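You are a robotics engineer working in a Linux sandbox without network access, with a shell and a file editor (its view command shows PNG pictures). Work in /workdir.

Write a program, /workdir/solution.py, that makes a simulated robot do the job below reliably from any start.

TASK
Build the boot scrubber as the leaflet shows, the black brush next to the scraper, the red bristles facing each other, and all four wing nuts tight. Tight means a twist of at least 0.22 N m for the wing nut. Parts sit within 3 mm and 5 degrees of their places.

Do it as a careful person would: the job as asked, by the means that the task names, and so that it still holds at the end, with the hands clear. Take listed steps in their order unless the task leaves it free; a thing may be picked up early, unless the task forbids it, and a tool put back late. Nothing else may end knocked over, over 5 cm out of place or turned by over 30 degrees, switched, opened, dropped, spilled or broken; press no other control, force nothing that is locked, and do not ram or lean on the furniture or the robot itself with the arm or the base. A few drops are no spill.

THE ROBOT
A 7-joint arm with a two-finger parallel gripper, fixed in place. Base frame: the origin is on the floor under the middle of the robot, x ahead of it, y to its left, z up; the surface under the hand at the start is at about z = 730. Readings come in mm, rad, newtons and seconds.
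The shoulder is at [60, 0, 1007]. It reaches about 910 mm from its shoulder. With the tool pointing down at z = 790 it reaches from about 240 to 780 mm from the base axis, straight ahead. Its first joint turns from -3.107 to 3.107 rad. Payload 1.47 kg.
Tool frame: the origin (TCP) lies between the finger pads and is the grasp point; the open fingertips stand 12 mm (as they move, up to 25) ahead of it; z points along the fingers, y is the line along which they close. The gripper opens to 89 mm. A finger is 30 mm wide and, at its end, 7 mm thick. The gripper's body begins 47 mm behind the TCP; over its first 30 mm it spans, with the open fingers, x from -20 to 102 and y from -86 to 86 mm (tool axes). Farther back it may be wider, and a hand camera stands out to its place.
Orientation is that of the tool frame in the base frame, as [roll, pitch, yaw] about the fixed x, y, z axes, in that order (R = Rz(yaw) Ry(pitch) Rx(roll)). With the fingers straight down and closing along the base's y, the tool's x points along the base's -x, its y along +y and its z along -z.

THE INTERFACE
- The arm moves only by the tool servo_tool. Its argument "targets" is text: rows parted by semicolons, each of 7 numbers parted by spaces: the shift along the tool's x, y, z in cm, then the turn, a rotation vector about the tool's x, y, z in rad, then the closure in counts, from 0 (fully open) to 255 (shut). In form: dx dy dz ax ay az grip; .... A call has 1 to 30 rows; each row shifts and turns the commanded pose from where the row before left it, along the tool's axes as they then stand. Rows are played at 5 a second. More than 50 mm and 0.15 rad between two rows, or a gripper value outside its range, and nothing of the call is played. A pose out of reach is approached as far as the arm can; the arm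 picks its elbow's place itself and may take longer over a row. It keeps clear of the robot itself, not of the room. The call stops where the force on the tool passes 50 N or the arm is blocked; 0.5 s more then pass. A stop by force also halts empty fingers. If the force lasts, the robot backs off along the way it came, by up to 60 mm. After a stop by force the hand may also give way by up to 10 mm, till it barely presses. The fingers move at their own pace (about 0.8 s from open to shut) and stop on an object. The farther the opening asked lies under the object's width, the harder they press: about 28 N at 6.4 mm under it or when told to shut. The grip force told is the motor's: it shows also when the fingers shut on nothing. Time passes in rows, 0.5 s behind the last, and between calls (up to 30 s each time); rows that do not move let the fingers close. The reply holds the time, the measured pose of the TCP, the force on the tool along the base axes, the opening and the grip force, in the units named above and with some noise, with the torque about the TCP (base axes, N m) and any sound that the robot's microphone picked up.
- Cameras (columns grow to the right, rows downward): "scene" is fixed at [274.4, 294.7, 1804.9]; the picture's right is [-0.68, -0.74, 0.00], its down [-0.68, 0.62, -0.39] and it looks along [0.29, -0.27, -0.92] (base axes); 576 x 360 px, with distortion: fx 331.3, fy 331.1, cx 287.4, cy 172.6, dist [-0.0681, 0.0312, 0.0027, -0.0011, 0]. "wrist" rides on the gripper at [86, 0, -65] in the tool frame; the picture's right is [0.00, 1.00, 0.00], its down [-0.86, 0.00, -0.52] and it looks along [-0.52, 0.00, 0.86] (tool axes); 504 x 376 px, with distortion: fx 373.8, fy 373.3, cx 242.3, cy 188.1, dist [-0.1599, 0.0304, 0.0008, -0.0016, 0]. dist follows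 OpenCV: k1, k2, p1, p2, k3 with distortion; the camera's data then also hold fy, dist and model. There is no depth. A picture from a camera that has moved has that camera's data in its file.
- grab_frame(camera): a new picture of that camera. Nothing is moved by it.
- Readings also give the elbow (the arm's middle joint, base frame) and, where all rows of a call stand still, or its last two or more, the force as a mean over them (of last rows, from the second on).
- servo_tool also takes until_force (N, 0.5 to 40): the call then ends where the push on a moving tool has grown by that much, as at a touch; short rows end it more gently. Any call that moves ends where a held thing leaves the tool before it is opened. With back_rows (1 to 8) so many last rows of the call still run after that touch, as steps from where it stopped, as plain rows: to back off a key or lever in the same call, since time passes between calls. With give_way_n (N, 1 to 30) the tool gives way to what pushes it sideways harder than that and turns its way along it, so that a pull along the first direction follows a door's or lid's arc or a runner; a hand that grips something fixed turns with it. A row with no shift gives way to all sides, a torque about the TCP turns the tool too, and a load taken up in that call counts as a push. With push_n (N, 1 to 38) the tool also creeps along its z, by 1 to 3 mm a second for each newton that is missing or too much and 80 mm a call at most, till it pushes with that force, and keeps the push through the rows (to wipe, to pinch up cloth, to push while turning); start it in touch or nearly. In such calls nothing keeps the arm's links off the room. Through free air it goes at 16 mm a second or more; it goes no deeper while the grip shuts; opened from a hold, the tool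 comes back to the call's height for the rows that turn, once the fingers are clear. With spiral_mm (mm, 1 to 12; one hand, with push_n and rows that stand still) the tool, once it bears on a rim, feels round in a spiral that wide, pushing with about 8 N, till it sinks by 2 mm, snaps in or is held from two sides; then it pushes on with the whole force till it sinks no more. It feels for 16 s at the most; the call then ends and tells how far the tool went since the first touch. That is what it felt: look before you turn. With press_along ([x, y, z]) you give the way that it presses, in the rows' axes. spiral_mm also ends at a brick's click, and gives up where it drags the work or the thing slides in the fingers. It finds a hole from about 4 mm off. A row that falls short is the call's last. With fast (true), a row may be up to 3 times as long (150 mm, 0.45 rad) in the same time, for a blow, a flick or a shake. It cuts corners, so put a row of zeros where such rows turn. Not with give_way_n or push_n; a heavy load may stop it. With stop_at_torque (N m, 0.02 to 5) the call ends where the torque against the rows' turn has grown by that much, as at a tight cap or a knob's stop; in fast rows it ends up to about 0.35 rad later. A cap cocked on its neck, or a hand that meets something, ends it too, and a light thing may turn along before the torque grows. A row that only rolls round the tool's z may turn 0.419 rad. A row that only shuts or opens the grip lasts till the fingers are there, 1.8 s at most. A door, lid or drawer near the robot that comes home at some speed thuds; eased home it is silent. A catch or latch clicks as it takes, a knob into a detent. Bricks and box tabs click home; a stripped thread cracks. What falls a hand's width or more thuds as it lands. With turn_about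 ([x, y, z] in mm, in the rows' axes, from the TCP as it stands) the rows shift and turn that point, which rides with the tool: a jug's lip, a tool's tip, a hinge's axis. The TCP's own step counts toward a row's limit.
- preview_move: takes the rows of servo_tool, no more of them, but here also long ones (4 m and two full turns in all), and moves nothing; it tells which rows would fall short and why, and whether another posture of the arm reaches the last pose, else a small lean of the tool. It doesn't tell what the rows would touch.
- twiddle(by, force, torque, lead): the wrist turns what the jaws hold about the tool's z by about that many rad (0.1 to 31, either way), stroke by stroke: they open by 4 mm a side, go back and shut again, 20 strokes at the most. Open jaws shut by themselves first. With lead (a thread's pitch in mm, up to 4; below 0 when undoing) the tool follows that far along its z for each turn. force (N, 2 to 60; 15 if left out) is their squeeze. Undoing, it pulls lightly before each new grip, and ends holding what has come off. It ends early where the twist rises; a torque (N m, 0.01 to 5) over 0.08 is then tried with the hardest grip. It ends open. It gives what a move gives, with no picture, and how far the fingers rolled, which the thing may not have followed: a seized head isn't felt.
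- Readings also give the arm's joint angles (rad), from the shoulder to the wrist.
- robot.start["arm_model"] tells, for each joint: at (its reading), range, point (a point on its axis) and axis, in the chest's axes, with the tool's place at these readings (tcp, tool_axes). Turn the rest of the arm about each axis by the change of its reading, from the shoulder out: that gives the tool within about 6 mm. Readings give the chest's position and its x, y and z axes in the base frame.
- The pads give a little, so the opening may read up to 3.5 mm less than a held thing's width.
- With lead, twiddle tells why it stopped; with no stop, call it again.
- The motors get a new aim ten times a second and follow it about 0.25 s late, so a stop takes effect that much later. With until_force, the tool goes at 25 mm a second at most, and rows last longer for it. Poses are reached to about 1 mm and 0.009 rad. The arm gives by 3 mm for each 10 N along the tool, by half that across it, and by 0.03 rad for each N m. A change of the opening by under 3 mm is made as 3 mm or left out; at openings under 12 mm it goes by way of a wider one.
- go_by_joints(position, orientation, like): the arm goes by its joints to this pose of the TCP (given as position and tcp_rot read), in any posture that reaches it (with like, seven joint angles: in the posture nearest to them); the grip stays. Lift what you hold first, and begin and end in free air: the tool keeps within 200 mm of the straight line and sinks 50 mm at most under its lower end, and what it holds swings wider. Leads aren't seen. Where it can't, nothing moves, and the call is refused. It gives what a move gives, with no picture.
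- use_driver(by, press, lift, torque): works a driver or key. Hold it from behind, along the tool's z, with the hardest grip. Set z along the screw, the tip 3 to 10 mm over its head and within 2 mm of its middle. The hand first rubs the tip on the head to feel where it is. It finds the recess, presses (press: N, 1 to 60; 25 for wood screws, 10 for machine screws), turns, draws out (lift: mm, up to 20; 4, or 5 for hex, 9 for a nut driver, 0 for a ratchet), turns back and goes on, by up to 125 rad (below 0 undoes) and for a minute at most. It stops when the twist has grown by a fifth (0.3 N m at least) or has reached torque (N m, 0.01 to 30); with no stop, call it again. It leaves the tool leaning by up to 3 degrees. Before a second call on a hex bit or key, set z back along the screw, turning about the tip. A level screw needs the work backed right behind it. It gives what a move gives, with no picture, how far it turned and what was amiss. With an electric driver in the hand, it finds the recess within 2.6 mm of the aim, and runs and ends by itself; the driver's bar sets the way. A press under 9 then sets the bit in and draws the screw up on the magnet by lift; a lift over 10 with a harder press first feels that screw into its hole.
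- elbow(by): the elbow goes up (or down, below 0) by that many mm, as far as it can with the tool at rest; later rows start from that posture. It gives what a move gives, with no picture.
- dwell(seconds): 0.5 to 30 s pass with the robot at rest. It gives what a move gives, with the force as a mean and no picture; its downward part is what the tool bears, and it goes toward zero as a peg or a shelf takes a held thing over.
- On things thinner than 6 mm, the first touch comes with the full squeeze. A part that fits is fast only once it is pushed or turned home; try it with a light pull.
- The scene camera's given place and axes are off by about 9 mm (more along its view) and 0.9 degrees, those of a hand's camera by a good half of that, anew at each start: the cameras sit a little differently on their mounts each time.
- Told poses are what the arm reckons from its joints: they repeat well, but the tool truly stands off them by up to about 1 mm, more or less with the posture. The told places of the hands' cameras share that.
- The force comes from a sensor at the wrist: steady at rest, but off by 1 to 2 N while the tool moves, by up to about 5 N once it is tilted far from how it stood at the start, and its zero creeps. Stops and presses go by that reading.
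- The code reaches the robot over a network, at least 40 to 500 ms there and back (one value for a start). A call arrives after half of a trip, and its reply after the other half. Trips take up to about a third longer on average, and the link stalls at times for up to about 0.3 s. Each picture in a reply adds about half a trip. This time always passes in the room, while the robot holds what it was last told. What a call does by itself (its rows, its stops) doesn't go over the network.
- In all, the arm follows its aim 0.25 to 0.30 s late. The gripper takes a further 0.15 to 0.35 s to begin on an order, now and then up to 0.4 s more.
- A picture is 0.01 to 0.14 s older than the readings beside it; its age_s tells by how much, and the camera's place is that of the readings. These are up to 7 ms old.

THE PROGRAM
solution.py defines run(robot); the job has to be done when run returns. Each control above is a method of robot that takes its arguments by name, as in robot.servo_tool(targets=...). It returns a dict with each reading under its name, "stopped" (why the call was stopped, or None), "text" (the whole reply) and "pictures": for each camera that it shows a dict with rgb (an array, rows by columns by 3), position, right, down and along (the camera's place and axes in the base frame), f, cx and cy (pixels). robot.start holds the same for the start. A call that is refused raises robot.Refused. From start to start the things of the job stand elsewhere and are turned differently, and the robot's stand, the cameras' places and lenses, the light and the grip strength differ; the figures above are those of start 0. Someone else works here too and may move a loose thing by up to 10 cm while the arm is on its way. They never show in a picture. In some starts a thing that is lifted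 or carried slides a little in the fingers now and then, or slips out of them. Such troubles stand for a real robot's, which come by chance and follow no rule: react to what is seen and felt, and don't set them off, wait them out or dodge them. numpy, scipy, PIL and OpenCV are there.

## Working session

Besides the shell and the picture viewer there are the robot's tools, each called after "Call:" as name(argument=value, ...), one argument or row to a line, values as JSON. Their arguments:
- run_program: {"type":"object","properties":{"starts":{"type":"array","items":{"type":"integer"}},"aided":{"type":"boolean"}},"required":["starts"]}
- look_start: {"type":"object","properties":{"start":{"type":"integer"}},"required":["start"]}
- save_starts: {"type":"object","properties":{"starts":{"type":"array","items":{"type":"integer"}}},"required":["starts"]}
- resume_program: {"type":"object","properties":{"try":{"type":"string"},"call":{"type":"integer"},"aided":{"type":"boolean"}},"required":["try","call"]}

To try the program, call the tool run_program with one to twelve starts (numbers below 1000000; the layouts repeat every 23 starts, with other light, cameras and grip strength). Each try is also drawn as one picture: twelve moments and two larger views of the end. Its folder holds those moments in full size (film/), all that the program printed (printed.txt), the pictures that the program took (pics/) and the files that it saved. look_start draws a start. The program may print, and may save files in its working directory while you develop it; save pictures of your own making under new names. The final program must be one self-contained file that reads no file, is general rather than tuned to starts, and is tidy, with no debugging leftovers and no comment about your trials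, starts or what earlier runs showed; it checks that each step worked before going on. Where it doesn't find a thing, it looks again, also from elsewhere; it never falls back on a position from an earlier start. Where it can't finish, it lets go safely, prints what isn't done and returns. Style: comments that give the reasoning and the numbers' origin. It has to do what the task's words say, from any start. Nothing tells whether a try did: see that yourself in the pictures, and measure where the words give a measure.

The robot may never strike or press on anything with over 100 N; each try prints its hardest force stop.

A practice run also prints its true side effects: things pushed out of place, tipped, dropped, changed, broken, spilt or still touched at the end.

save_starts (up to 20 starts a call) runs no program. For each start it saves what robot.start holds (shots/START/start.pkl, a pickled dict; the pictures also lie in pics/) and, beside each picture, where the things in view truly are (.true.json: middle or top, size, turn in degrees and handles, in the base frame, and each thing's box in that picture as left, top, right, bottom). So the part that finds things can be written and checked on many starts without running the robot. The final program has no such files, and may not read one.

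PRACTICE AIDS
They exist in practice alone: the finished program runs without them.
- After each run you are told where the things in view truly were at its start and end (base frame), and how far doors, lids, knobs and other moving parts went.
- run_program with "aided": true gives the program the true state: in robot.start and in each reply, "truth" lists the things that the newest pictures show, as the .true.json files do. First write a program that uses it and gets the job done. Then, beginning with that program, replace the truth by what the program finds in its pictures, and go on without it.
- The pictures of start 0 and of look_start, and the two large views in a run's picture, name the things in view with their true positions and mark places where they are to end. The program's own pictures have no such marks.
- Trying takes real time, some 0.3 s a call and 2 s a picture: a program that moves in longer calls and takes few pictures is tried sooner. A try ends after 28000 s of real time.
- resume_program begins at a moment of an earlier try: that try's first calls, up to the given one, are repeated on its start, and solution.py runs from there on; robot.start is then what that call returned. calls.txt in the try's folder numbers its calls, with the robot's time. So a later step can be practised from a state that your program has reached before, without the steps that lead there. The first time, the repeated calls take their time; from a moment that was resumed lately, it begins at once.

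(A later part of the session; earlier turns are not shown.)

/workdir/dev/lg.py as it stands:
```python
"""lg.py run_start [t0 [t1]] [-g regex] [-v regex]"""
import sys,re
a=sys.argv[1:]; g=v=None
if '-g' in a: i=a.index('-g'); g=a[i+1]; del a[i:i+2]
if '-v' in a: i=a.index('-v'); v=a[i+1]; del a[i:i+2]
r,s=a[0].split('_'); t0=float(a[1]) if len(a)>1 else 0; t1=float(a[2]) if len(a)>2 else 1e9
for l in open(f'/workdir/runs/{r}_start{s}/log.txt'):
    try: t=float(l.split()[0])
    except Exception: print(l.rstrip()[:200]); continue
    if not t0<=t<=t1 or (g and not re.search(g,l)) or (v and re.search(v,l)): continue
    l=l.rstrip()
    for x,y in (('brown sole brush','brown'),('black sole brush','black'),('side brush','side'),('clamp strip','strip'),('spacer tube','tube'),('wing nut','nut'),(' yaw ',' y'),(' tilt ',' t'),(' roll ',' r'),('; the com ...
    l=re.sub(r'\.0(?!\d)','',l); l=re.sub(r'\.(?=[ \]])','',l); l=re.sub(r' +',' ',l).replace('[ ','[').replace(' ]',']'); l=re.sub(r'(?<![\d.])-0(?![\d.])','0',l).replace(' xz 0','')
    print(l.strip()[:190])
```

```bash
cd /workdir/dev; python3 lg.py 016_9 716 1100 | cut -c1-170
```

```text
719 fetch nut [435.3 -181.6 738.7] y-171 t88 xz 7 call 336
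721.4 seen 68 nut [435.5 -182 740.6] y-173 t76 xz 8 0.79 | [434 -181 738] y-173 t90
730 seen 69 nut [435.2 -182.1 738.6] y-173 t88 xz 1 0.9 | [434 -181 738] y-173 t90
730 plan stage y97 t0 r0 w 39.6 51.6 cost 30 -> [448.5 -132.5 732.5] y57 t73 r0
736.3 grip 38.7 off [-0.9 0.5 -0.4] f [0.1 -0.1 0.3]
741.2 in hand 70 [-0.1 -0.1 -0.1] [0.96 134] w 38.7 nut [450.5 -131 918.3] y147 t15 | [450 -130 918] y146 t17
748.4 put down dz 0.23 True
752 fetch nut [450.3 -130.6 740.8] y147 t0 call 352
758.1 seen 71 nut [447.6 -133.8 740.8] y146 t0 0.71 | [446 -133 740] y146 t0
763.9 seen 72 nut [447.8 -134 740.7] y146 t0 0.77 | [446 -133 740] y146 t0
763.9 plan final y-34 t0 r0 w 3 18 cost 0 -> [618.9 -102 828.5] y-15 t0 r0
769.1 grip 3.6 off [-0.2 0 -0.1] f [0.8 -0.2 0.2]
773.8 in hand 73 [0 0 -0.1] [0.88 36] w 3.6 nut [618.5 -101.9 871.7] y165 t0 | [617 -100 871] y165 t0
780.8 touch at -1.23 f [0.1 -0.4 -0.1] t [3 9 1]
798.8 spiral to [-0.7 -0.2 0] way 6.98 None
798.8 lowered [-0.7 -0.2 0] drop 0 f [-1.5 4.7 11.4]
804.7 stroke 0.09 1.5 z 7.03 f [0.8 4.8 11] tz 3 w 13.5
815.3 stroke -1.78 1.39 z 6.82 f [6.5 7.6 -0.1] tz 5 w 16.1
825.9 stroke -1.89 1.39 z 6.26 f [7.4 6.7 -0.1] tz 4 w 15.1
836 stroke -1.9 1.39 z 5.67 f [6.9 7.2 0.1] tz 5 w 15.1
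845 stroke -1.9 1.38 z 5.09 f [5.2 5.7 0.6] tz 4 w 15.1
855.1 stroke -1.9 1.4 z 4.51 f [5.3 7.5 -0.2] tz 4 w 15.1
864.6 stroke -1.89 1.39 z 3.92 f [5.4 6.2 -0.2] tz 4 w 15.1
873 stroke -1.89 1.39 z 3.34 f [6 5.2 0.3] tz 4 w 15.1
881.9 stroke -1.9 1.39 z 2.75 f [3.9 6 0.8] tz 4 w 15.1
892.2 stroke -1.89 1.39 z 2.17 f [5.1 7.5 -0.4] tz 5 w 15.1
901.6 stroke -1.89 1.39 z 1.59 f [5.1 7.1 -0.5] tz 4 w 15.1
910.8 stroke -1.89 1.39 z 1 f [4.7 5.9 -0.1] tz 3 w 15.1
919.9 stroke -1.89 -0.14 z 0.42 f [1.7 1 -0.2] tz -10 w 15.1 stopped
922.8 pinch 0 -0.38 -0.04 w 15.1 27.7
925.4 pinch 1 -0.38 -0.01 w 0 11.5
925.4 NOT TIGHT z 0
927.8 TROUBLE the nut did not get tight
940.3 base checked 0.9 [-1.3 -1 0 0 0 -0.4]
944.3 nut seen 77 nut [616.9 -102.5 831.8] y4 t0 0.65 z 0 | [615 -101 831] y-175 t0
951.8 pinch 0 -0.26 -0.01 w 3.6 25.4
953.3 twist -0.14 0.01 w 3.6 26.1 f [0.2 0.4 -0.1]
955 twist -0.03 0.04 w 3.6 25.7 f [0.4 0.3 0.1]
956.6 twist 0.08 0.04 w 3.6 25.1 f [0.8 -0.1 0.3]
958.2 twist 0.19 0.06 w 3.6 25.9 f [0.5 -0.4 0]
959.8 twist 0.3 0.1 w 3.6 25.7 f [0.2 0.4 -0.1]
961.3 twist 0.42 0.15 w 3.6 26 f [1.3 -0.8 0.2]
963.1 twist 0.53 0.26 w 3.6 25.7 f [-0.6 0.9 0.2]
964.8 twist 0.58 0.34 w 3.9 26 f [-1.4 0.3 0.6]
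966.5 twist 0.64 0.38 w 3.9 25.4 f [-1.2 0.6 1.9]
966.5 tight z 0
968.5 fetch nut [471.5 -267.7 738.4] y123 t94 call 420
972.4 seen 78 nut [471.6 -266.8 739.6] y121 t91 xz 24 0.81 | [470 -266 738] y124 t90
972.4 found nut [551 -315.4 751.8] y83 t0 0.82 | [549 -314 751] y-97 t0
981.7 seen 79 nut [471 -266.5 738.3] y123 t89 xz -1 0.93 | [470 -266 738] y124 t90
981.7 plan stage y-157 t0 r0 w 39.6 46.6 cost 80 -> [460.3 -191.4 738.5] y-17 t0 r0
987.9 grip 38.7 off [-0.1 -0.3 0] f [0.4 -0.2 0.4]
993.7 in hand 80 [-0.4 -0.1 -0.1] [0.99 128] w 38.7 nut [449.8 -190.2 869.1] y-97 t89 xz -1 | [449 -189 869] y-97 t90
1000.5 put down dz -0.41 True
1004.2 fetch nut [551 -315.4 751.8] y83 t0 call 437
1006 seen 81 nut [550.7 -315.6 751.8] y83 t0 0.93 | [549 -314 751] y-97 t0
1013.3 seen 82 nut [550.5 -315.8 751.7] y83 t0 0.91 | [549 -314 751] y-97 t0
1013.3 plan final y-97 t0 r0 w 3 18 cost 0 -> [618.1 81.5 828.4] y15 t0 r0
1018.5 grip 3.6 off [-0.2 -0.3 -0.4] f [0.5 -0.4 1.2]
1023.3 in hand 83 [0 0 -0.1] [0.84 36] w 3.6 nut [618 81.7 872] y-165 t0 | [616 83 872] y15 t0
1031.7 lowered [0.4 0.6 0.9] drop 0 f [-2.2 1 -0.6]
1037.8 stroke -0.1 1.5 z 6.89 f [0.2 0.6 -0.3] tz 4 w 13.5
1046.1 stroke -1.79 1.42 z 6.64 f [0.6 0.4 0.5] tz 4 w 13.5
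1055.2 stroke -1.88 1.4 z 6.07 f [0 0.5 -0.1] tz 3 w 13.3
1063.5 stroke -1.9 1.42 z 5.49 f [0.2 -0.2 0.4] tz 4 w 13.5
1071.7 stroke -1.89 1.41 z 4.9 f [0.2 0.4 0.1] tz 4 w 13.5
1079.5 stroke -1.88 1.39 z 4.31 f [0 0.3 -0.4] tz 5 w 12.7
1088.1 stroke -1.91 1.42 z 3.73 f [0.9 0.1 0.1] tz 4 w 13.3
1096.8 stroke -1.88 1.41 z 3.14 f [0.1 0.4 -0.3] tz 4 w 13.5
```

```bash
cd /workdir/dev; awk '$2>773 && $2<830 || $2>905 && $2<930' ../runs/016_start9/trace.txt | cut -c1-230; echo;  awk '$2>1023 && $2<1047' ../runs/016_start9/trace.txt | cut -c1-230
```

```text
362 773.8 go_by_joints  {} [617.0, -101.0, 896.1] f [0.4, -0.3, -0.2] t [0.01, 0.09, -0.01] w 3.6 26.1 q [-0.18, 0.38, 0.0, 1.75, 0.0, 1.01, 0.08]  []
364 776.6 servo_tool 1 {} [617.9, -101.4, 885.2] f [0.3, 0.0, 0.1] t [-0.03, 0.06, 0.0] w 3.6 25.7 q [-0.18, 0.4, 0.0, 1.76, 0.0, 0.98, 0.08]  []
365 778.2 servo_tool 3 {'until_force': 5} [617.6, -101.2, 872.5] f [0.6, -0.1, 0.1] t [0.0, 0.1, 0.0] w 3.6 25.2 q [-0.18, 0.42, 0.0, 1.77, 0.0, 0.96, 0.08]  []
366 780.8 servo_tool 8 {'until_force': 3} [617.6, -101.1, 868.9] f [0.1, -0.4, -0.1] t [0.03, 0.09, 0.01] w 3.6 25.6 q [-0.18, 0.42, 0.0, 1.78, 0.0, 0.95, 0.08] stopped in row 8: the force on the tool changed by as much as was ask
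367 798.8 servo_tool 2 {'push_n': 8, 'spiral_mm': 4, 'press_along': [-0.0, -0.0006, 1.0]} [616.6, -101.5, 863.1] f [-1.5, 4.7, 11.4] t [0.15, -0.09, 0.04] w 3.6 26.3 q [-0.18, 0.42, -0.0, 1.8, -0.0, 0.91, 0.1]  ['the tool went sin
368 800.8 servo_tool 1 {} [616.6, -101.4, 863.4] f [0.4, -0.4, 0.5] t [0.07, 0.07, 0.0] w 12.7 0.1 q [-0.17, 0.42, -0.01, 1.8, -0.0, 0.91, 0.1]  []
369 802.5 servo_tool 3 {} [616.8, -102.0, 863.1] f [-0.4, 3.7, 11.0] t [0.11, 0.01, 0.02] w 13.3 1.5 q [-0.18, 0.43, -0.0, 1.78, 0.01, 0.94, 0.09]  []
370 804.7 servo_tool 4 {'stop_at_torque': 0.1} [616.7, -101.6, 862.7] f [0.8, 4.8, 11.0] t [0.09, 0.06, 0.03] w 13.5 0.7 q [0.04, 0.44, -0.26, 1.78, 0.14, 0.94, 1.5]  []
371 810.8 servo_tool 12 {} [617.2, -104.8, 855.5] f [7.8, -0.5, 0.6] t [-0.06, -0.02, -0.06] w 16.1 17.4 q [-0.44, 0.46, 0.3, 1.78, -0.17, 0.93, -1.78]  []
372 815.3 servo_tool 9 {'stop_at_torque': 0.1} [617.2, -98.5, 855.0] f [6.5, 7.6, -0.1] t [0.18, 0.04, 0.05] w 16.1 17.9 q [0.04, 0.45, -0.26, 1.78, 0.15, 0.93, 1.39]  []
373 821.7 servo_tool 12 {} [617.1, -104.1, 855.2] f [7.8, -0.1, -0.4] t [0.08, -0.15, -0.04] w 15.1 15.9 q [-0.45, 0.46, 0.3, 1.78, -0.17, 0.92, -1.89]  []
374 825.9 servo_tool 9 {'stop_at_torque': 0.1} [616.9, -99.2, 854.6] f [7.4, 6.7, -0.1] t [0.17, -0.03, 0.04] w 15.1 15.8 q [0.06, 0.46, -0.27, 1.78, 0.16, 0.93, 1.39]  []
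391 907.6 servo_tool 12 {} [616.2, -103.6, 849.3] f [4.8, 0.9, 0.0] t [0.0, -0.06, 0.0] w 15.1 15.6 q [-0.42, 0.46, 0.26, 1.79, -0.15, 0.92, -1.89]  []
392 910.8 servo_tool 9 {'stop_at_torque': 0.1} [616.3, -100.1, 849.0] f [4.7, 5.9, -0.1] t [0.18, -0.07, 0.03] w 15.1 15.6 q [0.1, 0.47, -0.32, 1.78, 0.18, 0.93, 1.39]  []
393 917.4 servo_tool 12 {} [616.3, -103.7, 848.9] f [5.5, 0.7, -0.3] t [0.05, -0.06, -0.01] w 15.1 15.5 q [-0.41, 0.46, 0.26, 1.79, -0.15, 0.91, -1.89]  []
394 919.9 servo_tool 9 {'stop_at_torque': 0.1} [614.0, -101.8, 848.5] f [1.7, 1.0, -0.2] t [-0.03, 0.19, -0.1] w 15.1 15.6 q [-0.14, 0.45, -0.04, 1.79, 0.03, 0.92, -0.14] stopped in row 6: the torque grew by the amount asked; the 
395 921.1 servo_tool 1 {} [614.0, -102.3, 848.5] f [0.7, -0.2, -0.1] t [-0.03, 0.14, -0.05] w 15.1 15.6 q [-0.18, 0.45, -0.0, 1.79, 0.0, 0.92, -0.38]  []
396 922.8 servo_tool 3 {} [614.0, -102.2, 848.6] f [3.3, -0.5, -6.1] t [-0.07, 0.02, -0.04] w 15.1 27.7 q [-0.18, 0.45, -0.0, 1.79, 0.0, 0.92, -0.38]  []
397 925.4 servo_tool 6 {} [618.8, -101.5, 865.6] f [1.6, -0.3, 7.6] t [-0.01, -0.05, -0.01] w 0.0 11.5 q [-0.18, 0.42, -0.0, 1.79, 0.01, 0.92, -0.38] stopped in row 6: the force on the tool passed its limit at 50 N (the  []
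398 927.8 servo_tool 1 {} [619.0, -101.9, 865.5] f [0.5, 0.0, 0.1] t [-0.02, 0.1, 0.01] w 47.6 0.0 q [-0.18, 0.42, -0.0, 1.79, 0.01, 0.92, -0.38]  []
399 929.0 servo_tool 1 {} [615.3, -101.6, 879.8] f [0.2, -0.2, -0.6] t [0.01, 0.05, -0.01] w 47.6 0.0 q [-0.18, 0.4, -0.0, 1.77, 0.0, 0.98, -0.38]  []

447 1023.3 go_by_joints  {} [616.4, 82.2, 897.0] f [0.4, -0.1, -0.6] t [-0.03, 0.08, 0.01] w 3.6 25.2 q [0.14, 0.37, 0.01, 1.76, -0.01, 1.0, -0.1]  []
449 1025.3 servo_tool 1 {} [616.8, 82.4, 885.5] f [0.3, 0.1, -0.5] t [-0.04, 0.09, 0.01] w 3.6 25.0 q [0.13, 0.39, 0.01, 1.78, -0.01, 0.98, -0.1]  []
450 1026.9 servo_tool 3 {'until_force': 5} [616.8, 82.2, 873.6] f [0.2, 0.3, 0.0] t [-0.06, 0.07, 0.02] w 3.6 25.3 q [0.13, 0.4, 0.01, 1.79, -0.01, 0.95, -0.1]  []
451 1029.7 servo_tool 8 {'until_force': 3} [616.9, 82.3, 866.8] f [0.5, 0.1, 0.2] t [-0.02, 0.11, 0.02] w 3.6 25.2 q [0.13, 0.41, 0.01, 1.8, -0.01, 0.93, -0.1]  []
452 1031.7 servo_tool 1 {'until_force': 14} [617.0, 82.6, 864.3] f [-2.2, 1.0, -0.6] t [-0.06, 0.4, 0.03] w 3.6 25.6 q [0.13, 0.42, 0.02, 1.8, -0.01, 0.93, -0.1]  []
453 1034.0 servo_tool 1 {} [616.2, 82.1, 864.5] f [0.2, -0.1, 0.1] t [-0.01, 0.06, 0.01] w 12.7 0.0 q [0.13, 0.41, 0.02, 1.8, -0.01, 0.93, -0.1]  []
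454 1035.8 servo_tool 3 {} [616.3, 82.0, 864.5] f [0.1, 0.0, -0.1] t [-0.01, 0.05, 0.0] w 12.7 0.1 q [0.13, 0.41, 0.02, 1.8, -0.01, 0.93, -0.1]  []
455 1037.8 servo_tool 5 {'stop_at_torque': 0.1} [616.9, 82.0, 865.3] f [0.2, 0.6, -0.3] t [-0.06, 0.09, 0.04] w 13.5 1.1 q [0.36, 0.42, -0.25, 1.8, 0.13, 0.93, 1.5]  []
456 1042.9 servo_tool 12 {} [616.3, 82.3, 864.7] f [0.6, 0.2, 0.2] t [-0.05, 0.13, 0.01] w 13.3 0.0 q [-0.13, 0.43, 0.31, 1.79, -0.16, 0.94, -1.79]  []
457 1046.1 servo_tool 9 {'stop_at_torque': 0.1} [616.4, 82.3, 864.9] f [0.6, 0.4, 0.5] t [-0.01, 0.13, 0.04] w 13.5 0.8 q [0.34, 0.42, -0.22, 1.8, 0.11, 0.93, 1.42]  []
```

```bash
cd /workdir/runs/016_start9; ls | grep -v pkl; grep -E '^ *(36[6-9]|37[01]|39[5-7])\b' calls.txt | cut -c1-330; sed -n '/^367 /p' trace.txt | cut -c230-500
```

```text
calls.txt
film
film.png
log.txt
pics
printed.txt
solution.py
trace.txt
366 780.8 s servo_tool
367 798.8 s servo_tool
368 800.8 s servo_tool
369 802.5 s servo_tool
370 804.7 s servo_tool
371 810.8 s servo_tool
395 921.1 s servo_tool
396 922.8 s servo_tool
397 925.4 s servo_tool
nce the first touch: [-0.5, 0.1, -0.3]']
```

```bash
cd /workdir/dev; awk '$2>840 && $2<880 || $2>1156 && $2<1195' ../runs/016_start6/trace.txt | sed -E 's/ q \[[^]]*\]//; s/servo_tool//' | cut -c1-270; echo;  awk '$2>60 && $2<90' ../runs/016_start12/trace.txt | sed -E 's/ q \[[^]]*\]//; s/servo_tool//'| cut -c1-270; python3 lg.py 016_12 55 90 | cut -c1-150
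```

```text
438 842.0  8 {'until_force': 3} [753.3, 33.2, 868.9] f [0.6, -0.7, -0.4] t [-0.01, 0.07, 0.0] w 3.7 25.5 stopped in row 7: the force on the tool changed by as much as was aske []
439 859.7  2 {'push_n': 8, 'spiral_mm': 4, 'press_along': [0.0, 0.0036, 1.0]} [753.3, 32.9, 863.4] f [-5.4, 2.5, 8.8] t [0.04, 0.04, -0.04] w 3.7 25.6  ['the tool went since the first touch: [-0.1, 0.1, -0.6]']
440 861.4  1 {} [753.3, 33.0, 863.8] f [0.8, 0.0, 0.7] t [0.0, 0.09, 0.0] w 12.7 0.2  []
441 862.8  3 {} [753.6, 32.5, 863.5] f [1.3, 2.4, 6.8] t [0.11, 0.04, -0.01] w 13.3 1.1  []
442 865.0  4 {'stop_at_torque': 0.1} [753.4, 31.5, 863.0] f [0.1, 0.7, 6.5] t [-0.01, 0.13, 0.0] w 13.3 0.3  []
443 870.6  12 {} [754.1, 30.3, 856.8] f [3.6, 0.0, -0.1] t [0.0, -0.07, 0.0] w 16.1 18.1  []
444 873.5  9 {'stop_at_torque': 0.1} [752.8, 35.0, 855.9] f [2.0, 4.4, -0.3] t [0.14, 0.05, 0.04] w 16.1 17.2  []
445 879.4  12 {} [753.3, 31.6, 856.6] f [3.9, 1.5, 0.0] t [0.09, -0.05, -0.01] w 15.2 16.6  []
577 1156.2  3 {'until_force': 5} [752.0, -150.8, 873.3] f [0.0, -0.1, -0.3] t [-0.03, -0.01, -0.01] w 3.7 25.4  []
578 1158.3  8 {'until_force': 3} [752.5, -151.4, 869.7] f [-0.3, -0.5, 0.3] t [-0.01, 0.02, 0.0] w 3.7 25.5 stopped in row 8: the force on the tool changed by as much as was aske []
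579 1173.2  2 {'push_n': 8, 'spiral_mm': 4, 'press_along': [0.054, -0.0016, 0.9985]} [751.8, -151.1, 863.4] f [-0.6, 0.0, 0.7] t [-0.01, 0.03, -0.01] w 3.7 25.1 stopped in row 2: it sank and bears again, or is held from two sides;  ['the tool went since the first touch:
580 1174.5  1 {} [751.9, -151.1, 863.5] f [-0.1, 0.2, 1.0] t [-0.01, 0.02, 0.0] w 12.7 0.0  []
581 1179.0  12 {} [753.3, -150.7, 864.2] f [0.3, -0.3, -0.2] t [-0.03, 0.01, -0.03] w 13.3 0.5  []
582 1180.9  6 {'stop_at_torque': 0.1} [753.0, -150.8, 864.2] f [-1.5, -0.6, -0.9] t [-0.02, 0.03, 0.02] w 13.3 1.1  []
583 1185.6  12 {} [753.7, -151.4, 863.7] f [-0.2, -0.2, 0.3] t [-0.02, -0.02, 0.0] w 13.3 0.1  []
584 1188.7  9 {'stop_at_torque': 0.1} [753.3, -150.9, 863.6] f [-2.1, -0.5, -1.2] t [-0.04, 0.03, 0.03] w 13.6 0.6  []
585 1193.5  12 {} [753.2, -150.9, 863.3] f [0.0, -0.2, -0.1] t [-0.01, -0.01, 0.0] w 12.4 0.1  []

27 62.1  8 {'until_force': 3} [685.1, -56.4, 783.4] f [-0.3, -0.3, -0.8] t [0.03, 0.0, -0.01] w 40.0 27.8 stopped in row 8: the force on the tool changed by as much as was aske []
28 79.6  2 {'push_n': 8, 'spiral_mm': 4, 'press_along': [0.0, 0.0016, 1.0]} [683.2, -55.0, 780.8] f [-5.7, 4.0, 11.5] t [0.02, 0.29, -1.27] w 40.4 28.5  ['the tool went since the first touch: [-2.0, 1.2, 0.0]']
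29 81.4  1 {} [683.2, -55.0, 780.8] f [-0.2, 0.1, -0.1] t [-0.01, -0.03, 0.0] w 49.2 0.1  []
30 82.5  2 {} [681.8, -57.3, 816.7] f [-0.2, 0.0, -0.3] t [0.0, -0.02, -0.01] w 49.2 0.1  []
31 84.2  2 {} [684.1, -60.0, 813.3] f [-0.1, 0.0, 0.0] t [0.0, 0.01, 0.01] w 0.0 17.9  []
32 86.2  9 {'until_force': 10} [684.8, -59.9, 809.9] f [-0.5, -0.2, 0.8] t [0.02, 0.01, 0.01] w 0.0 17.7 stopped in row 6: the force on the tool changed by as much as was aske []
33 87.5  3 {} [684.4, -59.8, 885.5] f [-0.2, -0.1, -0.4] t [0.02, -0.03, -0.01] w 88.3 0.2  []
55.6 in hand 10 [2.1 0.1 -0.1] [0.85 76] w 40 brown [685.3 -60.4 880.1] y90 t0 | [685 -62 880] y-90 t0
62.1 touch at -3.36 f [-0.3 -0.3 -0.8] t [3 0 -1]
79.6 spiral to [-1.7 1.2 4.1] way 10.06 None
79.6 lowered [-1.7 1.2 4.1] drop 3.88 f [-5.7 4 11.5]
86.2 pressed 0 0.9 f [-0.5 -0.2 0.8]
```

```bash
cd /workdir/dev; for r in 013_1 013_3 013_20 016_12 016_6 016_9; do echo == $r; python3 lg.py $r | awk '/fetch/{on=($3=="strip"||$3=="side")} on' | grep -E 'in hand|touch|seen' | cut -c1-130 | grep -vE 'nut|tube' ; grep -m1 ' base \[' ../runs/${r/_/_start}/log.txt | cut -c1-130; done
```

```text
== 013_1
330.7 seen 41 side [725.4 206.5 758.8] y-180 t0 0.76 | [726 206 758] y-90 t0
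338.9 in hand 42 DOUBT [0 0 0] [0.43 300 0.45] w 56.8 side [684.1 20.3 879] y-180 t0 | [684 19 879] y-90 t0
360.1 seen 43 side [697.4 288.5 758.8] y-180 t0 0.75 | [698 288 758] y-90 t0
370.6 in hand 44 DOUBT [0 0 0] [0.45 278 0.44] w 56.8 side [684.4 -136.2 878.6] y1 t0 | [686 -137 878] y90 t0
394.9 seen 45 strip [697.3 114.5 751.8] y0 t0 0.75 | [698 113 751] y-90 t0
405.7 in hand 46 [-0.6 0.4 -0.2] [0.91 246] w 27.9 strip [683.2 34.1 870.8] y-179 t0 | [685 33 871] y90 t4
423.1 seen 47 strip [696.5 -229.9 751.5] y0 t0 0.81 | [698 -231 751] y-90 t0
430.8 in hand 48 [-0.4 0.4 -0.4] [0.63 246] w 27.9 strip [684 -149.9 869.6] y0 t1 xz -1 | [686 -151 870] y-90 t4
435.2 touch at -2.42 f [-0.1 -0.2 -1] t [6 0 0]
437.2 in hand 49 [-0.1 0.2 -0.2] [0.6 246] w 27.9 strip [684.5 -150.5 870.1] y0 t1 | [686 -151 871] y-90 t4
  13.7 base [672.3 -57.9 748.6] 0.14 0.93 mount [ 5.8  3.1 -0.9 -0.   0.1 -0.1]
== 013_3
316.9 seen 39 side [697.4 144.3 758] y-180 t0 0.79 | [698 146 758] y-90 t0
326.4 in hand 40 [0.2 0 -0.2] [0.84 226] w 56.8 side [682.8 -32.3 876.9] y180 t0 | [683 -31 877] y-90 t0
345.6 seen 41 side [697.3 236.2 757.9] y-180 t0 0.8 | [698 238 758] y-90 t0
356.6 in hand 42 [0.2 -0.1 -0.1] [0.92 226] w 56.8 side [683.2 -188.5 877.4] y0 t0 | [685 -187 878] y90 t0
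382.2 seen 43 strip [697.4 61.9 750.9] y0 t0 0.8 | [698 63 751] y-90 t0
393.3 in hand 44 [-0.6 0.3 -0.4] [0.89 244] w 28 strip [682.9 -18 869.3] y-180 t1 xz 1 | [685 -17 870] y90 t4
412.4 seen 45 strip [697 -282 751] y0 t0 0.83 | [698 -281 751] y-90 t0
419.9 in hand 46 [-0.5 0.6 -0.6] [0.69 246] w 28 strip [683.4 -202 869.4] y0 t1 xz -1 | [685 -201 870] y-90 t4
  14.2 base [ 671.7 -110.2  747.8] 0.06 0.93 mount [-0.2 -3.  -4.4 -0.3 -0.3  0.3]
== 013_20
361 seen 40 side [696.8 245.3 757.9] y-180 t0 0.73 | [698 246 758] y-90 t0
375.4 seen 41 side [695.6 336.1 757.8] y179 t0 0.53 | [698 338 758] y-90 t0
385.2 in hand 42 [0 -0.2 0.2] [0.77 154] w 57.4 side [683.1 68.8 877.7] y-180 t0 | [685 69 878] y-90 t1
412.7 seen 44 side [695.8 247.5 758.1] y-179 t0 0.77 | [698 248 758] y-89 t0
425 in hand 45 DOUBT [0 0 0] [0.24 258 0.28] w 56.6 side [683.3 -88.3 877.7] y0 t0 | [683 -88 878] y90 t0
447.2 seen 46 strip [695.7 163.2 751.1] y0 t0 0.85 | [698 163 751] y-90 t0
455.9 in hand 47 [-0.1 0.4 -0.3] [0.82 228] w 28.1 strip [683.1 82.1 870.1] y0 t0 | [685 82 871] y-90 t4
475.5 seen 48 strip [696.1 -181 750.9] y0 t0 0.82 | [698 -181 751] y-90 t0
484.7 in hand 49 [-0.4 0.3 -0.4] [0.68 228] w 28.1 strip [683.1 -100.8 869.3] y0 t0 | [686 -101 870] y-90 t4
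  15.7 base [671.4  -9.  747.9] 0.07 0.93 mount [-3.8  1.4  7.3 -0.7 -0.   0.3]
== 016_12
358.4 seen 42 side [698.6 197.4 758.1] y180 t0 0.75 | [698 196 758] y-90 t0
367.9 in hand 43 [0.1 0.2 -0.3] [1 52] w 56.9 side [683.7 22 878] y-180 t1 xz 1 | [683 20 878] y-90 t0
388.9 seen 44 side [707.7 314.3 758.2] y173 t0 0.69 | [707 313 758] y-97 t0
399.9 in hand 45 [-0.1 0.2 -0.1] [0.9 52] w 56.9 side [683.4 -136.3 878] y0 t0 | [684 -138 878] y91 t1
426.1 seen 46 strip [698.2 114.9 751.1] y0 t0 0.8 | [698 113 751] y-90 t0
437.1 in hand 47 [-0.5 0.4 -0.4] [0.96 192] w 28.1 strip [683.3 34.6 870.3] y-180 t0 | [684 33 871] y90 t4
455.2 seen 48 strip [697.8 -228.9 750.8] y0 t0 0.85 | [698 -231 751] y-90 t0
463.5 in hand 49 [-0.6 0.3 -0.4] [0.71 196] w 28.1 strip [683.7 -148.8 869.2] y0 t0 | [684 -150 870] y-90 t4
  14.8 base [673.2 -56.9 748. ] 0.05 0.94 mount [-3.5 -1.9 -3.8 -0.5 -0.1  0.1]
== 016_6
328.9 seen 40 side [700 194.5 758.8] y-180 t0 0.72 | [698 196 758] y-90 t0
338.9 in hand 41 [0.7 0.1 0] [1 52] w 56.7 side [686.7 19.5 878.6] y-180 t0 | [685 21 878] y-90 t0
359.2 seen 42 side [700.3 286.7 758.7] y-180 t0 0.72 | [698 288 758] y-90 t0
370 in hand 43 [-0.2 0.1 0] [1 52] w 57.4 side [686.6 -138.1 878.9] y0 t0 | [686 -137 878] y90 t0
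391.9 seen 44 strip [700 -231.8 751.9] y0 t0 0.86 | [698 -231 751] y-90 t0
403.3 in hand 45 [-0.1 0.4 -0.5] [0.82 170] w 27.6 strip [686.9 -151.5 870.8] y180 t1 xz 1 | [686 -151 871] y90 t10
424.2 seen 47 strip [699.3 112.7 751.3] y0 t0 0.97 | [698 113 751] y-90 t0
430 seen 48 strip [699.2 112.4 752] y0 t0 0.95 | [698 113 751] y-90 t0
438.2 in hand 49 [0.4 0.3 -0.5] [0.99 172] w 27.9 strip [686.8 32.3 870.6] y0 t1 xz -1 | [685 33 871] y-90 t4
  14.6 base [674.5 -59.6 748.6] 0.12 0.93 mount [ 4.6 -7.   0.3 -0.4  0.6 -0.3]
== 016_9
484.9 seen 46 side [700.1 244.3 758.6] y-180 t0 0.78 | [698 246 758] y-90 t0
495.6 in hand 47 [0 -0.1 0] [0.98 52] w 56.7 side [686.5 68.3 878.4] y-180 t0 | [685 70 878] y-90 t1
522.4 seen 48 side [699.1 336.4 758.8] y180 t0 0.77 | [698 338 758] y-90 t0
535 in hand 49 [-0.4 0.4 -0.2] [1 52] w 56.7 side [686.7 -89.3 877.5] y0 t0 | [685 -88 878] y90 t0
559.4 seen 50 strip [699.1 162 751.7] y0 t0 0.85 | [698 163 751] y-90 t0
569.7 in hand 51 [-0.5 0.4 -0.2] [0.87 202] w 28.1 strip [686.7 82.3 870.1] y0 t0 | [686 83 871] y-90 t4
576 touch at -1.07 f [-0.2 -0.5 -0.4] t [3 -7 0]
578.8 in hand 52 [-0.2 0.3 -0.2] [0.88 200] w 28.1 strip [686.4 82.4 869.6] y0 t0 | [686 83 870] y-90 t4
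584.9 touch at -1.07 f [1 -0.6 0.7] t [6 20 1]
587.6 in hand 53 [-0.1 0.2 -0.2] [0.85 200] w 28.1 strip [687.3 82.7 869.9] y0 t0 | [687 84 871] y-90 t4
594 touch at -0.71 f [0.5 -0.1 0.4] t [-1 10 1]
596.7 in hand 54 [-0.1 0.1 -0.1] [0.79 200] w 28.1 strip [687.5 83.1 869.9] y0 t0 | [687 84 871] y-90 t4
634 seen 58 strip [698.6 -182.1 751.4] y0 t0 0.8 | [698 -181 751] y-90 t0
643.7 in hand 59 [-0.4 0.4 -0.4] [0.68 202] w 28.1 strip [686.1 -101.8 870] y0 t0 | [686 -100 870] y-90 t4
650.1 touch at -2.49 f [-1 -0.2 -1.7] t [4 13 0]
652.6 in hand 60 [-0.1 0.2 -0.1] [0.67 204] w 28.1 strip [686.6 -101.5 871.5] y0 t0 | [686 -100 872] y-90 t4
659.3 touch at -1.74 f [-1.2 -0.3 0.1] t [4 18 0]
662 in hand 61 [-0.1 0.1 0] [0.67 204] w 28.1 strip [687.1 -101.6 870.9] y0 t0 | [687 -100 872] y-90 t4
668.5 touch at -1.02 f [0.9 -0.3 0.7] t [4 19 -1]
671.1 in hand 62 [0.1 0.1 0.1] [0.67 206] w 28.1 strip [687.9 -102.4 870] y0 t0 | [688 -101 871] y-90 t4
  17.3 base [674.8 -10.  748.5] 0.07 0.93 mount [-1.9  3.9 -2.5 -0.5 -0.2 -0.8]
```

```bash
cd /workdir/dev; python3 lg.py 016_6 378 392 | cut -c1-170; python3 lg.py 016_6 1036 1160 -v 'stroke|twist' | cut -c1-190; awk '$2>1078 && $2<1095' ../runs/016_start6/trace.txt | cut -c1-250
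```

```text
378 lowered [0.3 0.1 1.6] drop 0 f [0.2 -0.1 -1.3]
384.9 pressed 0 0.76 f [-0.3 -0.1 0.7]
384.9 fetch strip [697.1 105.6 743.2] y0 t0 call 220
384.9 TROUBLE the hand cannot get at it
388.3 fetch strip [699.5 -231.3 752.5] y0 t0 call 222
391.9 seen 44 strip [700 -231.8 751.9] y0 t0 0.86 | [698 -231 751] y-90 t0
391.9 plan final y-180 t0 r8 w 28 46 cost 32 -> [686.7 -151.5 818.6] y0 t0 r8
1043.2 tight z 0
1045.5 fetch nut [467 -359.8 738.7] y2 t90 xz -1 call 512
1049.7 seen 75 nut [467.3 -359.5 738.5] y-178 t93 xz 9 0.82 | [466 -359 738] y1 t90
1055.4 seen 76 nut [467.3 -359.5 738.5] y-179 t91 xz -1 0.89 | [466 -359 738] y1 t90
1055.4 plan stage y1 t0 r0 w 20.28 32.28 cost 108 rough -> [456.4 -252 738.8] y-39 t0 r0
1059.9 grip 18.9 off [0.2 0.2 0.1] f [0.1 0.2 0.2]
1063.4 in hand 77 DOUBT [0 0 0] [0.21 120 0.47] w 18.9 nut [450 -260 868.8] y141 t92 | [446 -260 869] y-51 t90
1069.5 put down dz -0.1 True
1072.6 fetch nut [450.2 -259.8 738.5] y141 t91 xz -1 call 529
1074.2 seen 78 nut [449 -263.1 738.6] y-51 t89 xz -4 0.88 | [448 -262 738] y-51 t90
1081 seen 79 nut [448.9 -263.2 738] y129 t90 xz 17 0.92 | [448 -262 738] y-51 t90
1081 plan stage y-141 t0 r0 w 37.88 49.88 cost 30 grounded -> [447.7 -181.7 732.7] y39 t75 r0
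1088.2 grip 38.1 off [-0.6 -0.4 -1.4] f [-0.9 0.7 4.1]
1090.5 swing refused [439.7 -188 970.6] y39 t75 r0 [-0.63 -0.02 0.01 2.06 0 1.09 1.85] [-1.03 0.01 0 2.42 1.3 1.46 -2.44]
1090.5 SOUND ['heard: thud']
1092.3 TROUBLE a move was stopped (the held thing left the tool)
1097 found nut [540.7 -230 749.5] y-81 t92 xz 18 0.95 | [540 -229 749] y-81 t90
1097 fetch nut [540.7 -230 749.5] y-81 t92 xz 18 call 544
1099.5 seen 81 nut [541.7 -230.3 749.7] y96 t91 xz 20 0.97 | [540 -229 749] y-81 t90
1103.8 seen 82 nut [541.6 -230.1 749.4] y-81 t90 xz 17 0.87 | [540 -229 749] y-81 t90
1103.8 plan stage y-1 t0 r0 w 37.84 49.84 cost 50 grounded -> [446.6 -161.7 733.3] y1 t68 r-9
1110.6 grip 38.1 off [0.7 0.1 -1.3] f [1.6 0 2.2]
1115.7 in hand 83 [0 0.1 0.1] [0.92 126] w 38.1 nut [450.2 -159.7 919.7] y-78 t20 xz 6 | [449 -159 919] y-78 t20
1121.7 put down dz -0.07 True
1124.7 fetch nut [449.7 -160 741] y-79 t0 call 560
1129.9 seen 84 nut [445.7 -163.3 741.9] y-82 t162 xz -4 0.68 | [445 -162 740] y-80 t0
1134.8 seen 85 nut [446.4 -162.2 740.8] y-80 t0 0.8 | [445 -162 740] y-80 t0
1141 seen 86 nut [446.4 -162 740.8] y-80 t0 0.92 | [445 -162 740] y-80 t0
1141 plan final y100 t-3 r0 w 3 18 cost 6 -> [754.7 -151.4 828.6] y-165 t-3 r0
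1145.2 grip 3.7 off [0.4 0.6 0.2] f [0 -0.1 0.6]
1153.3 in hand 87 [-0.3 -0.1 0] [0.68 38] w 3.7 nut [747.4 -149.2 872.1] y15 t0 | [746 -148 872] y15 t0
1158.3 touch at -0.85 f [-0.3 -0.5 0.3] t [-1 2 0]
533 1079.3 go_by_joints  {} [437.0, -270.9, 905.3] f [0.5, -0.1, -0.5] t [-0.03, 0.07, -0.02] w 51.1 0.1 q [-0.69, 0.05, 0.07, 2.17, -0.0, 0.92, 1.84]  []
534 1081.0 servo_tool 5 {} [436.9, -270.9, 784.9] f [0.3, 0.1, -0.3] t [-0.04, 0.03, -0.01] w 51.1 0.0 q [-0.67, 0.29, 0.04, 2.26, -0.02, 0.59, 1.86]  []
536 1083.9 servo_tool 6 {'until_force': 6} [437.6, -270.9, 758.2] f [0.4, -0.1, -0.3] t [-0.01, 0.04, 0.0] w 51.1 0.1 q [-0.66, 0.35, 0.04, 2.27, -0.03, 0.52, 1.87]  []
537 1086.2 servo_tool 11 {'until_force': 3} [437.7, -271.1, 753.9] f [-0.2, 0.2, 1.8] t [0.01, 0.05, -0.03] w 44.3 0.5 q [-0.66, 0.37, 0.04, 2.26, -0.03, 0.51, 1.87] stopped in row 8: the force on the tool changed by as much as was aske []
538 1088.2 servo_tool 1 {} [437.5, -271.0, 754.7] f [-0.9, 0.7, 4.1] t [0.0, 0.03, 0.0] w 38.1 27.6 q [-0.66, 0.36, 0.03, 2.27, -0.02, 0.51, 1.86]  []
539 1090.5 servo_tool 8 {} [436.7, -270.7, 965.2] f [0.2, 0.0, -0.6] t [-0.03, 0.02, 0.0] w 38.1 27.5 q [-0.63, -0.02, 0.01, 2.06, 0.0, 1.09, 1.85]  []
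540 1092.3 go_by_joints  {} [424.1, -254.3, 947.9] f [0.3, -0.8, -0.7] t [0.05, 0.03, 0.01] w 17.1 1.8 q [-0.63, -0.1, -0.03, 2.22, 0.14, 0.98, 1.41] the held thing left the tool; the commanded pose is now the measured o ['heard: thud']
541 1093.2 servo_tool 1 {} [425.1, -253.9, 948.8] f [0.2, 0.0, -0.2] t [-0.03, 0.02, 0.0] w 0.0 22.7 q [-0.63, -0.1, -0.03, 2.22, 0.14, 0.98, 1.42]  []
542 1094.6 servo_tool 1 {} [425.1, -253.8, 948.8] f [0.2, -0.1, -0.2] t [-0.02, 0.02, -0.01] w 9.9 0.1 q [-0.63, -0.1, -0.03, 2.22, 0.14, 0.98, 1.42]  []
```

```bash
cd /workdir/dev; grep -l -E 'left the tool|thud' ../runs/*/trace.txt; grep -h -B3 -A1 -E 'left the tool|thud' ../runs/00[89]*/trace.txt ../runs/01[0-2]*/trace.txt ../runs/013_start20/trace.txt 2>/dev/null | sed -E 's/ q \[[^]]*\]//; s/servo_tool//; s/ t \[[^]]*\]//' | cut -c1-190 | head -60; python3 lg.py 013_20 355 416 | cut -c1-170
```

```text
../runs/012_start0/trace.txt
../runs/012_start20/trace.txt
../runs/013_start1/trace.txt
../runs/013_start20/trace.txt
../runs/013_start3/trace.txt
../runs/016_start6/trace.txt
314 643.9  1 {} [617.2, -101.5, 857.2] f [-0.2, 0.8, 2.2] w 12.9 0.3  []
315 647.9  9 {'stop_at_torque': 0.1} [616.6, -101.4, 856.5] f [-3.5, 1.6, 4.9] w 12.9 1.1  []
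316 651.9  10 {} [617.2, -102.4, 854.5] f [0.2, -0.3, -0.3] w 49.5 0.0  []
317 654.0  1 {} [617.5, -101.8, 856.7] f [-0.6, 1.1, 3.4] w 10.9 0.1 stopped in row 1: the held thing left the tool; the commanded pose is  []
318 657.3  9 {'stop_at_torque': 0.1} [618.1, -101.3, 856.1] f [-0.3, 1.0, 0.0] w 12.9 0.3  []
--
394 841.2  1 {} [752.8, 82.7, 857.4] f [0.5, -0.5, 2.1] w 13.2 0.0  []
395 845.5  9 {'stop_at_torque': 0.1} [752.8, 82.9, 856.5] f [-0.9, 0.1, 4.1] w 7.9 1.3  []
396 849.3  10 {} [753.1, 82.7, 854.2] f [0.2, 0.1, -0.4] w 50.2 0.0  []
397 851.9  1 {} [753.0, 83.0, 856.7] f [0.2, -0.6, 0.7] w 12.5 0.0 stopped in row 1: the held thing left the tool; the commanded pose is  []
398 855.1  9 {'stop_at_torque': 0.1} [753.4, 83.2, 856.1] f [-0.3, -0.8, 1.8] w 12.9 1.4  []
--
477 1044.9  9 {'stop_at_torque': 0.1} [616.6, 82.7, 855.9] f [-0.5, -0.3, 3.5] w 13.2 1.3  []
478 1049.0  10 {} [616.3, 83.3, 853.4] f [0.4, -0.1, -0.5] w 50.2 0.1  []
479 1050.8  1 {} [616.8, 82.6, 853.6] f [2.1, -1.1, -0.6] w 15.8 17.6  []
480 1052.7  9 {'stop_at_torque': 0.1} [616.5, 83.2, 855.9] f [-0.1, 0.0, 0.3] w 12.5 0.6 stopped in row 3: the held thing left the tool; the commanded pose is  []
481 1054.3  1 {} [616.7, 82.9, 855.9] f [0.3, -0.6, -0.7] w 7.6 27.9  []
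--
62 132.8  1 {} [770.1, -304.6, 832.3] f [0.6, 0.1, 0.1] w 70.3 0.0  []
63 136.0  12 {'until_force': 6} [772.7, -306.4, 774.0] f [0.3, 0.0, 0.0] w 70.3 0.0  []
64 138.1  1 {} [773.0, -306.5, 775.1] f [0.7, -0.1, 2.1] w 40.7 19.5  []
65 139.8  5 {} [762.6, -301.6, 890.0] f [0.4, 0.0, -0.6] w 11.0 2.2 stopped in row 5: the held thing left the tool; the commanded pose is  []
66 141.5  1 {} [762.9, -301.7, 890.0] f [0.6, 0.2, -0.1] w 20.1 0.1  []
--
188 361.0  3 {} [697.2, 244.7, 814.1] f [0.4, 0.0, 0.0] w 74.5 0.0  []
190 365.0  9 {'until_force': 6} [698.5, 246.2, 772.8] f [0.4, 0.0, 0.1] w 74.5 0.1  []
191 366.9  1 {} [698.2, 246.3, 772.5] f [0.6, 0.0, 0.3] w 56.6 19.6  []
192 369.0  5 {} [697.7, 245.1, 890.8] f [0.4, -0.2, 0.3] w 0.0 2.4 stopped in row 5: the held thing left the tool; the commanded pose is  []
193 370.1  1 {} [697.7, 245.3, 890.6] f [0.6, -0.4, -0.1] w 0.0 16.0  []
--
306 627.0  3 {} [616.9, -100.6, 857.4] f [-0.2, -0.7, 0.4] w 14.4 3.7  []
307 628.5  3 {} [616.9, -100.6, 857.4] f [0.4, -0.1, 0.1] w 15.2 4.8  []
308 629.9  3 {} [616.9, -100.6, 857.4] f [0.3, -0.2, -0.2] w 16.0 5.6  []
309 631.9  3 {} [616.8, -100.4, 857.3] f [0.2, 0.3, 0.0] w 14.4 0.0 stopped in row 3: the held thing left the tool; the commanded pose is  []
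310 632.9  1 {} [615.9, -100.0, 884.0] f [0.2, 0.0, -0.4] w 14.4 0.1  []
--
365 776.5  3 {} [617.0, 83.2, 858.2] f [0.3, 0.2, 0.1] w 14.8 3.4  []
366 777.9  3 {} [616.9, 83.3, 858.2] f [0.5, 0.2, -0.2] w 15.6 4.7  []
367 779.4  3 {} [616.8, 83.4, 858.2] f [0.1, 0.1, -0.2] w 16.0 5.5  []
368 781.5  3 {} [616.9, 83.1, 858.2] f [0.3, 0.3, -0.2] w 14.1 1.5 stopped in row 3: the held thing left the tool; the commanded pose is  []
369 782.5  1 {} [616.4, 83.1, 883.9] f [0.3, 0.1, -0.7] w 12.9 0.0  []
--
499 1090.5  3 {} [752.6, 84.1, 856.8] f [0.4, 0.3, 0.0] w 12.5 0.1  []
500 1091.9  3 {} [752.7, 83.6, 856.7] f [0.5, 0.5, -0.2] w 12.9 0.4  []
501 1093.4  3 {} [752.7, 83.9, 856.7] f [0.6, 0.4, -0.2] w 16.0 6.3  []
502 1095.5  3 {} [752.7, 83.6, 857.6] f [0.2, 0.4, -0.1] w 14.8 0.8 stopped in row 3: the held thing left the tool; the commanded pose is  []
503 1096.6  1 {} [749.3, 83.1, 885.4] f [0.5, 0.1, 0.8] w 13.3 0.0  []
356.7 seated? (39 (0.8202530741691589 112) array([-0.1 0.3 0]))
356.7 fetch side [696.1 244.6 758.1] y180 t0 call 186
361 seen 40 side [696.8 245.3 757.9] y-180 t0 0.73 | [698 246 758] y-90 t0
361 plan final y0 t0 r0 w 57 75 cost 0 -> [683.3 83 783.8] y0 t0 r0
366.9 grip 56.6 off [0.2 -0.5 0.5] f [0.6 0 0.3]
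369 TROUBLE a move was stopped (row 5: the held thing left the tool)
371.6 fetch side [696.2 336 757.8] y-180 t0 call 194
375.4 seen 41 side [695.6 336.1 757.8] y179 t0 0.53 | [698 338 758] y-90 t0
375.4 plan final y-1 t0 r0 w 57 75 cost 7.2 -> [683.3 83 783.8] y0 t0 r0
381.6 grip 57.4 off [-1.7 0.2 -0.6] f [0.3 -0.2 0.8]
385.2 in hand 42 [0 -0.2 0.2] [0.77 154] w 57.4 side [683.1 68.8 877.7] y-180 t0 | [685 69 878] y-90 t1
394 lowered [-0.1 0.1 1.1] drop 0 f [0.5 0 -1.1]
401.8 pressed 0 0.68 f [0.2 -0.3 0.2]
405.5 found side [696.5 246.3 757.9] y-179 t0 0.87 | [698 248 758] y-89 t0
405.5 fetch side [696.5 246.3 757.9] y-179 t0 call 213
412.7 seen 44 side [695.8 247.5 758.1] y-179 t0 0.77 | [698 248 758] y-89 t0
412.7 plan final y-179 t0 r0 w 57 75 cost 0 -> [683.5 -101 784] y0 t0 r0
```

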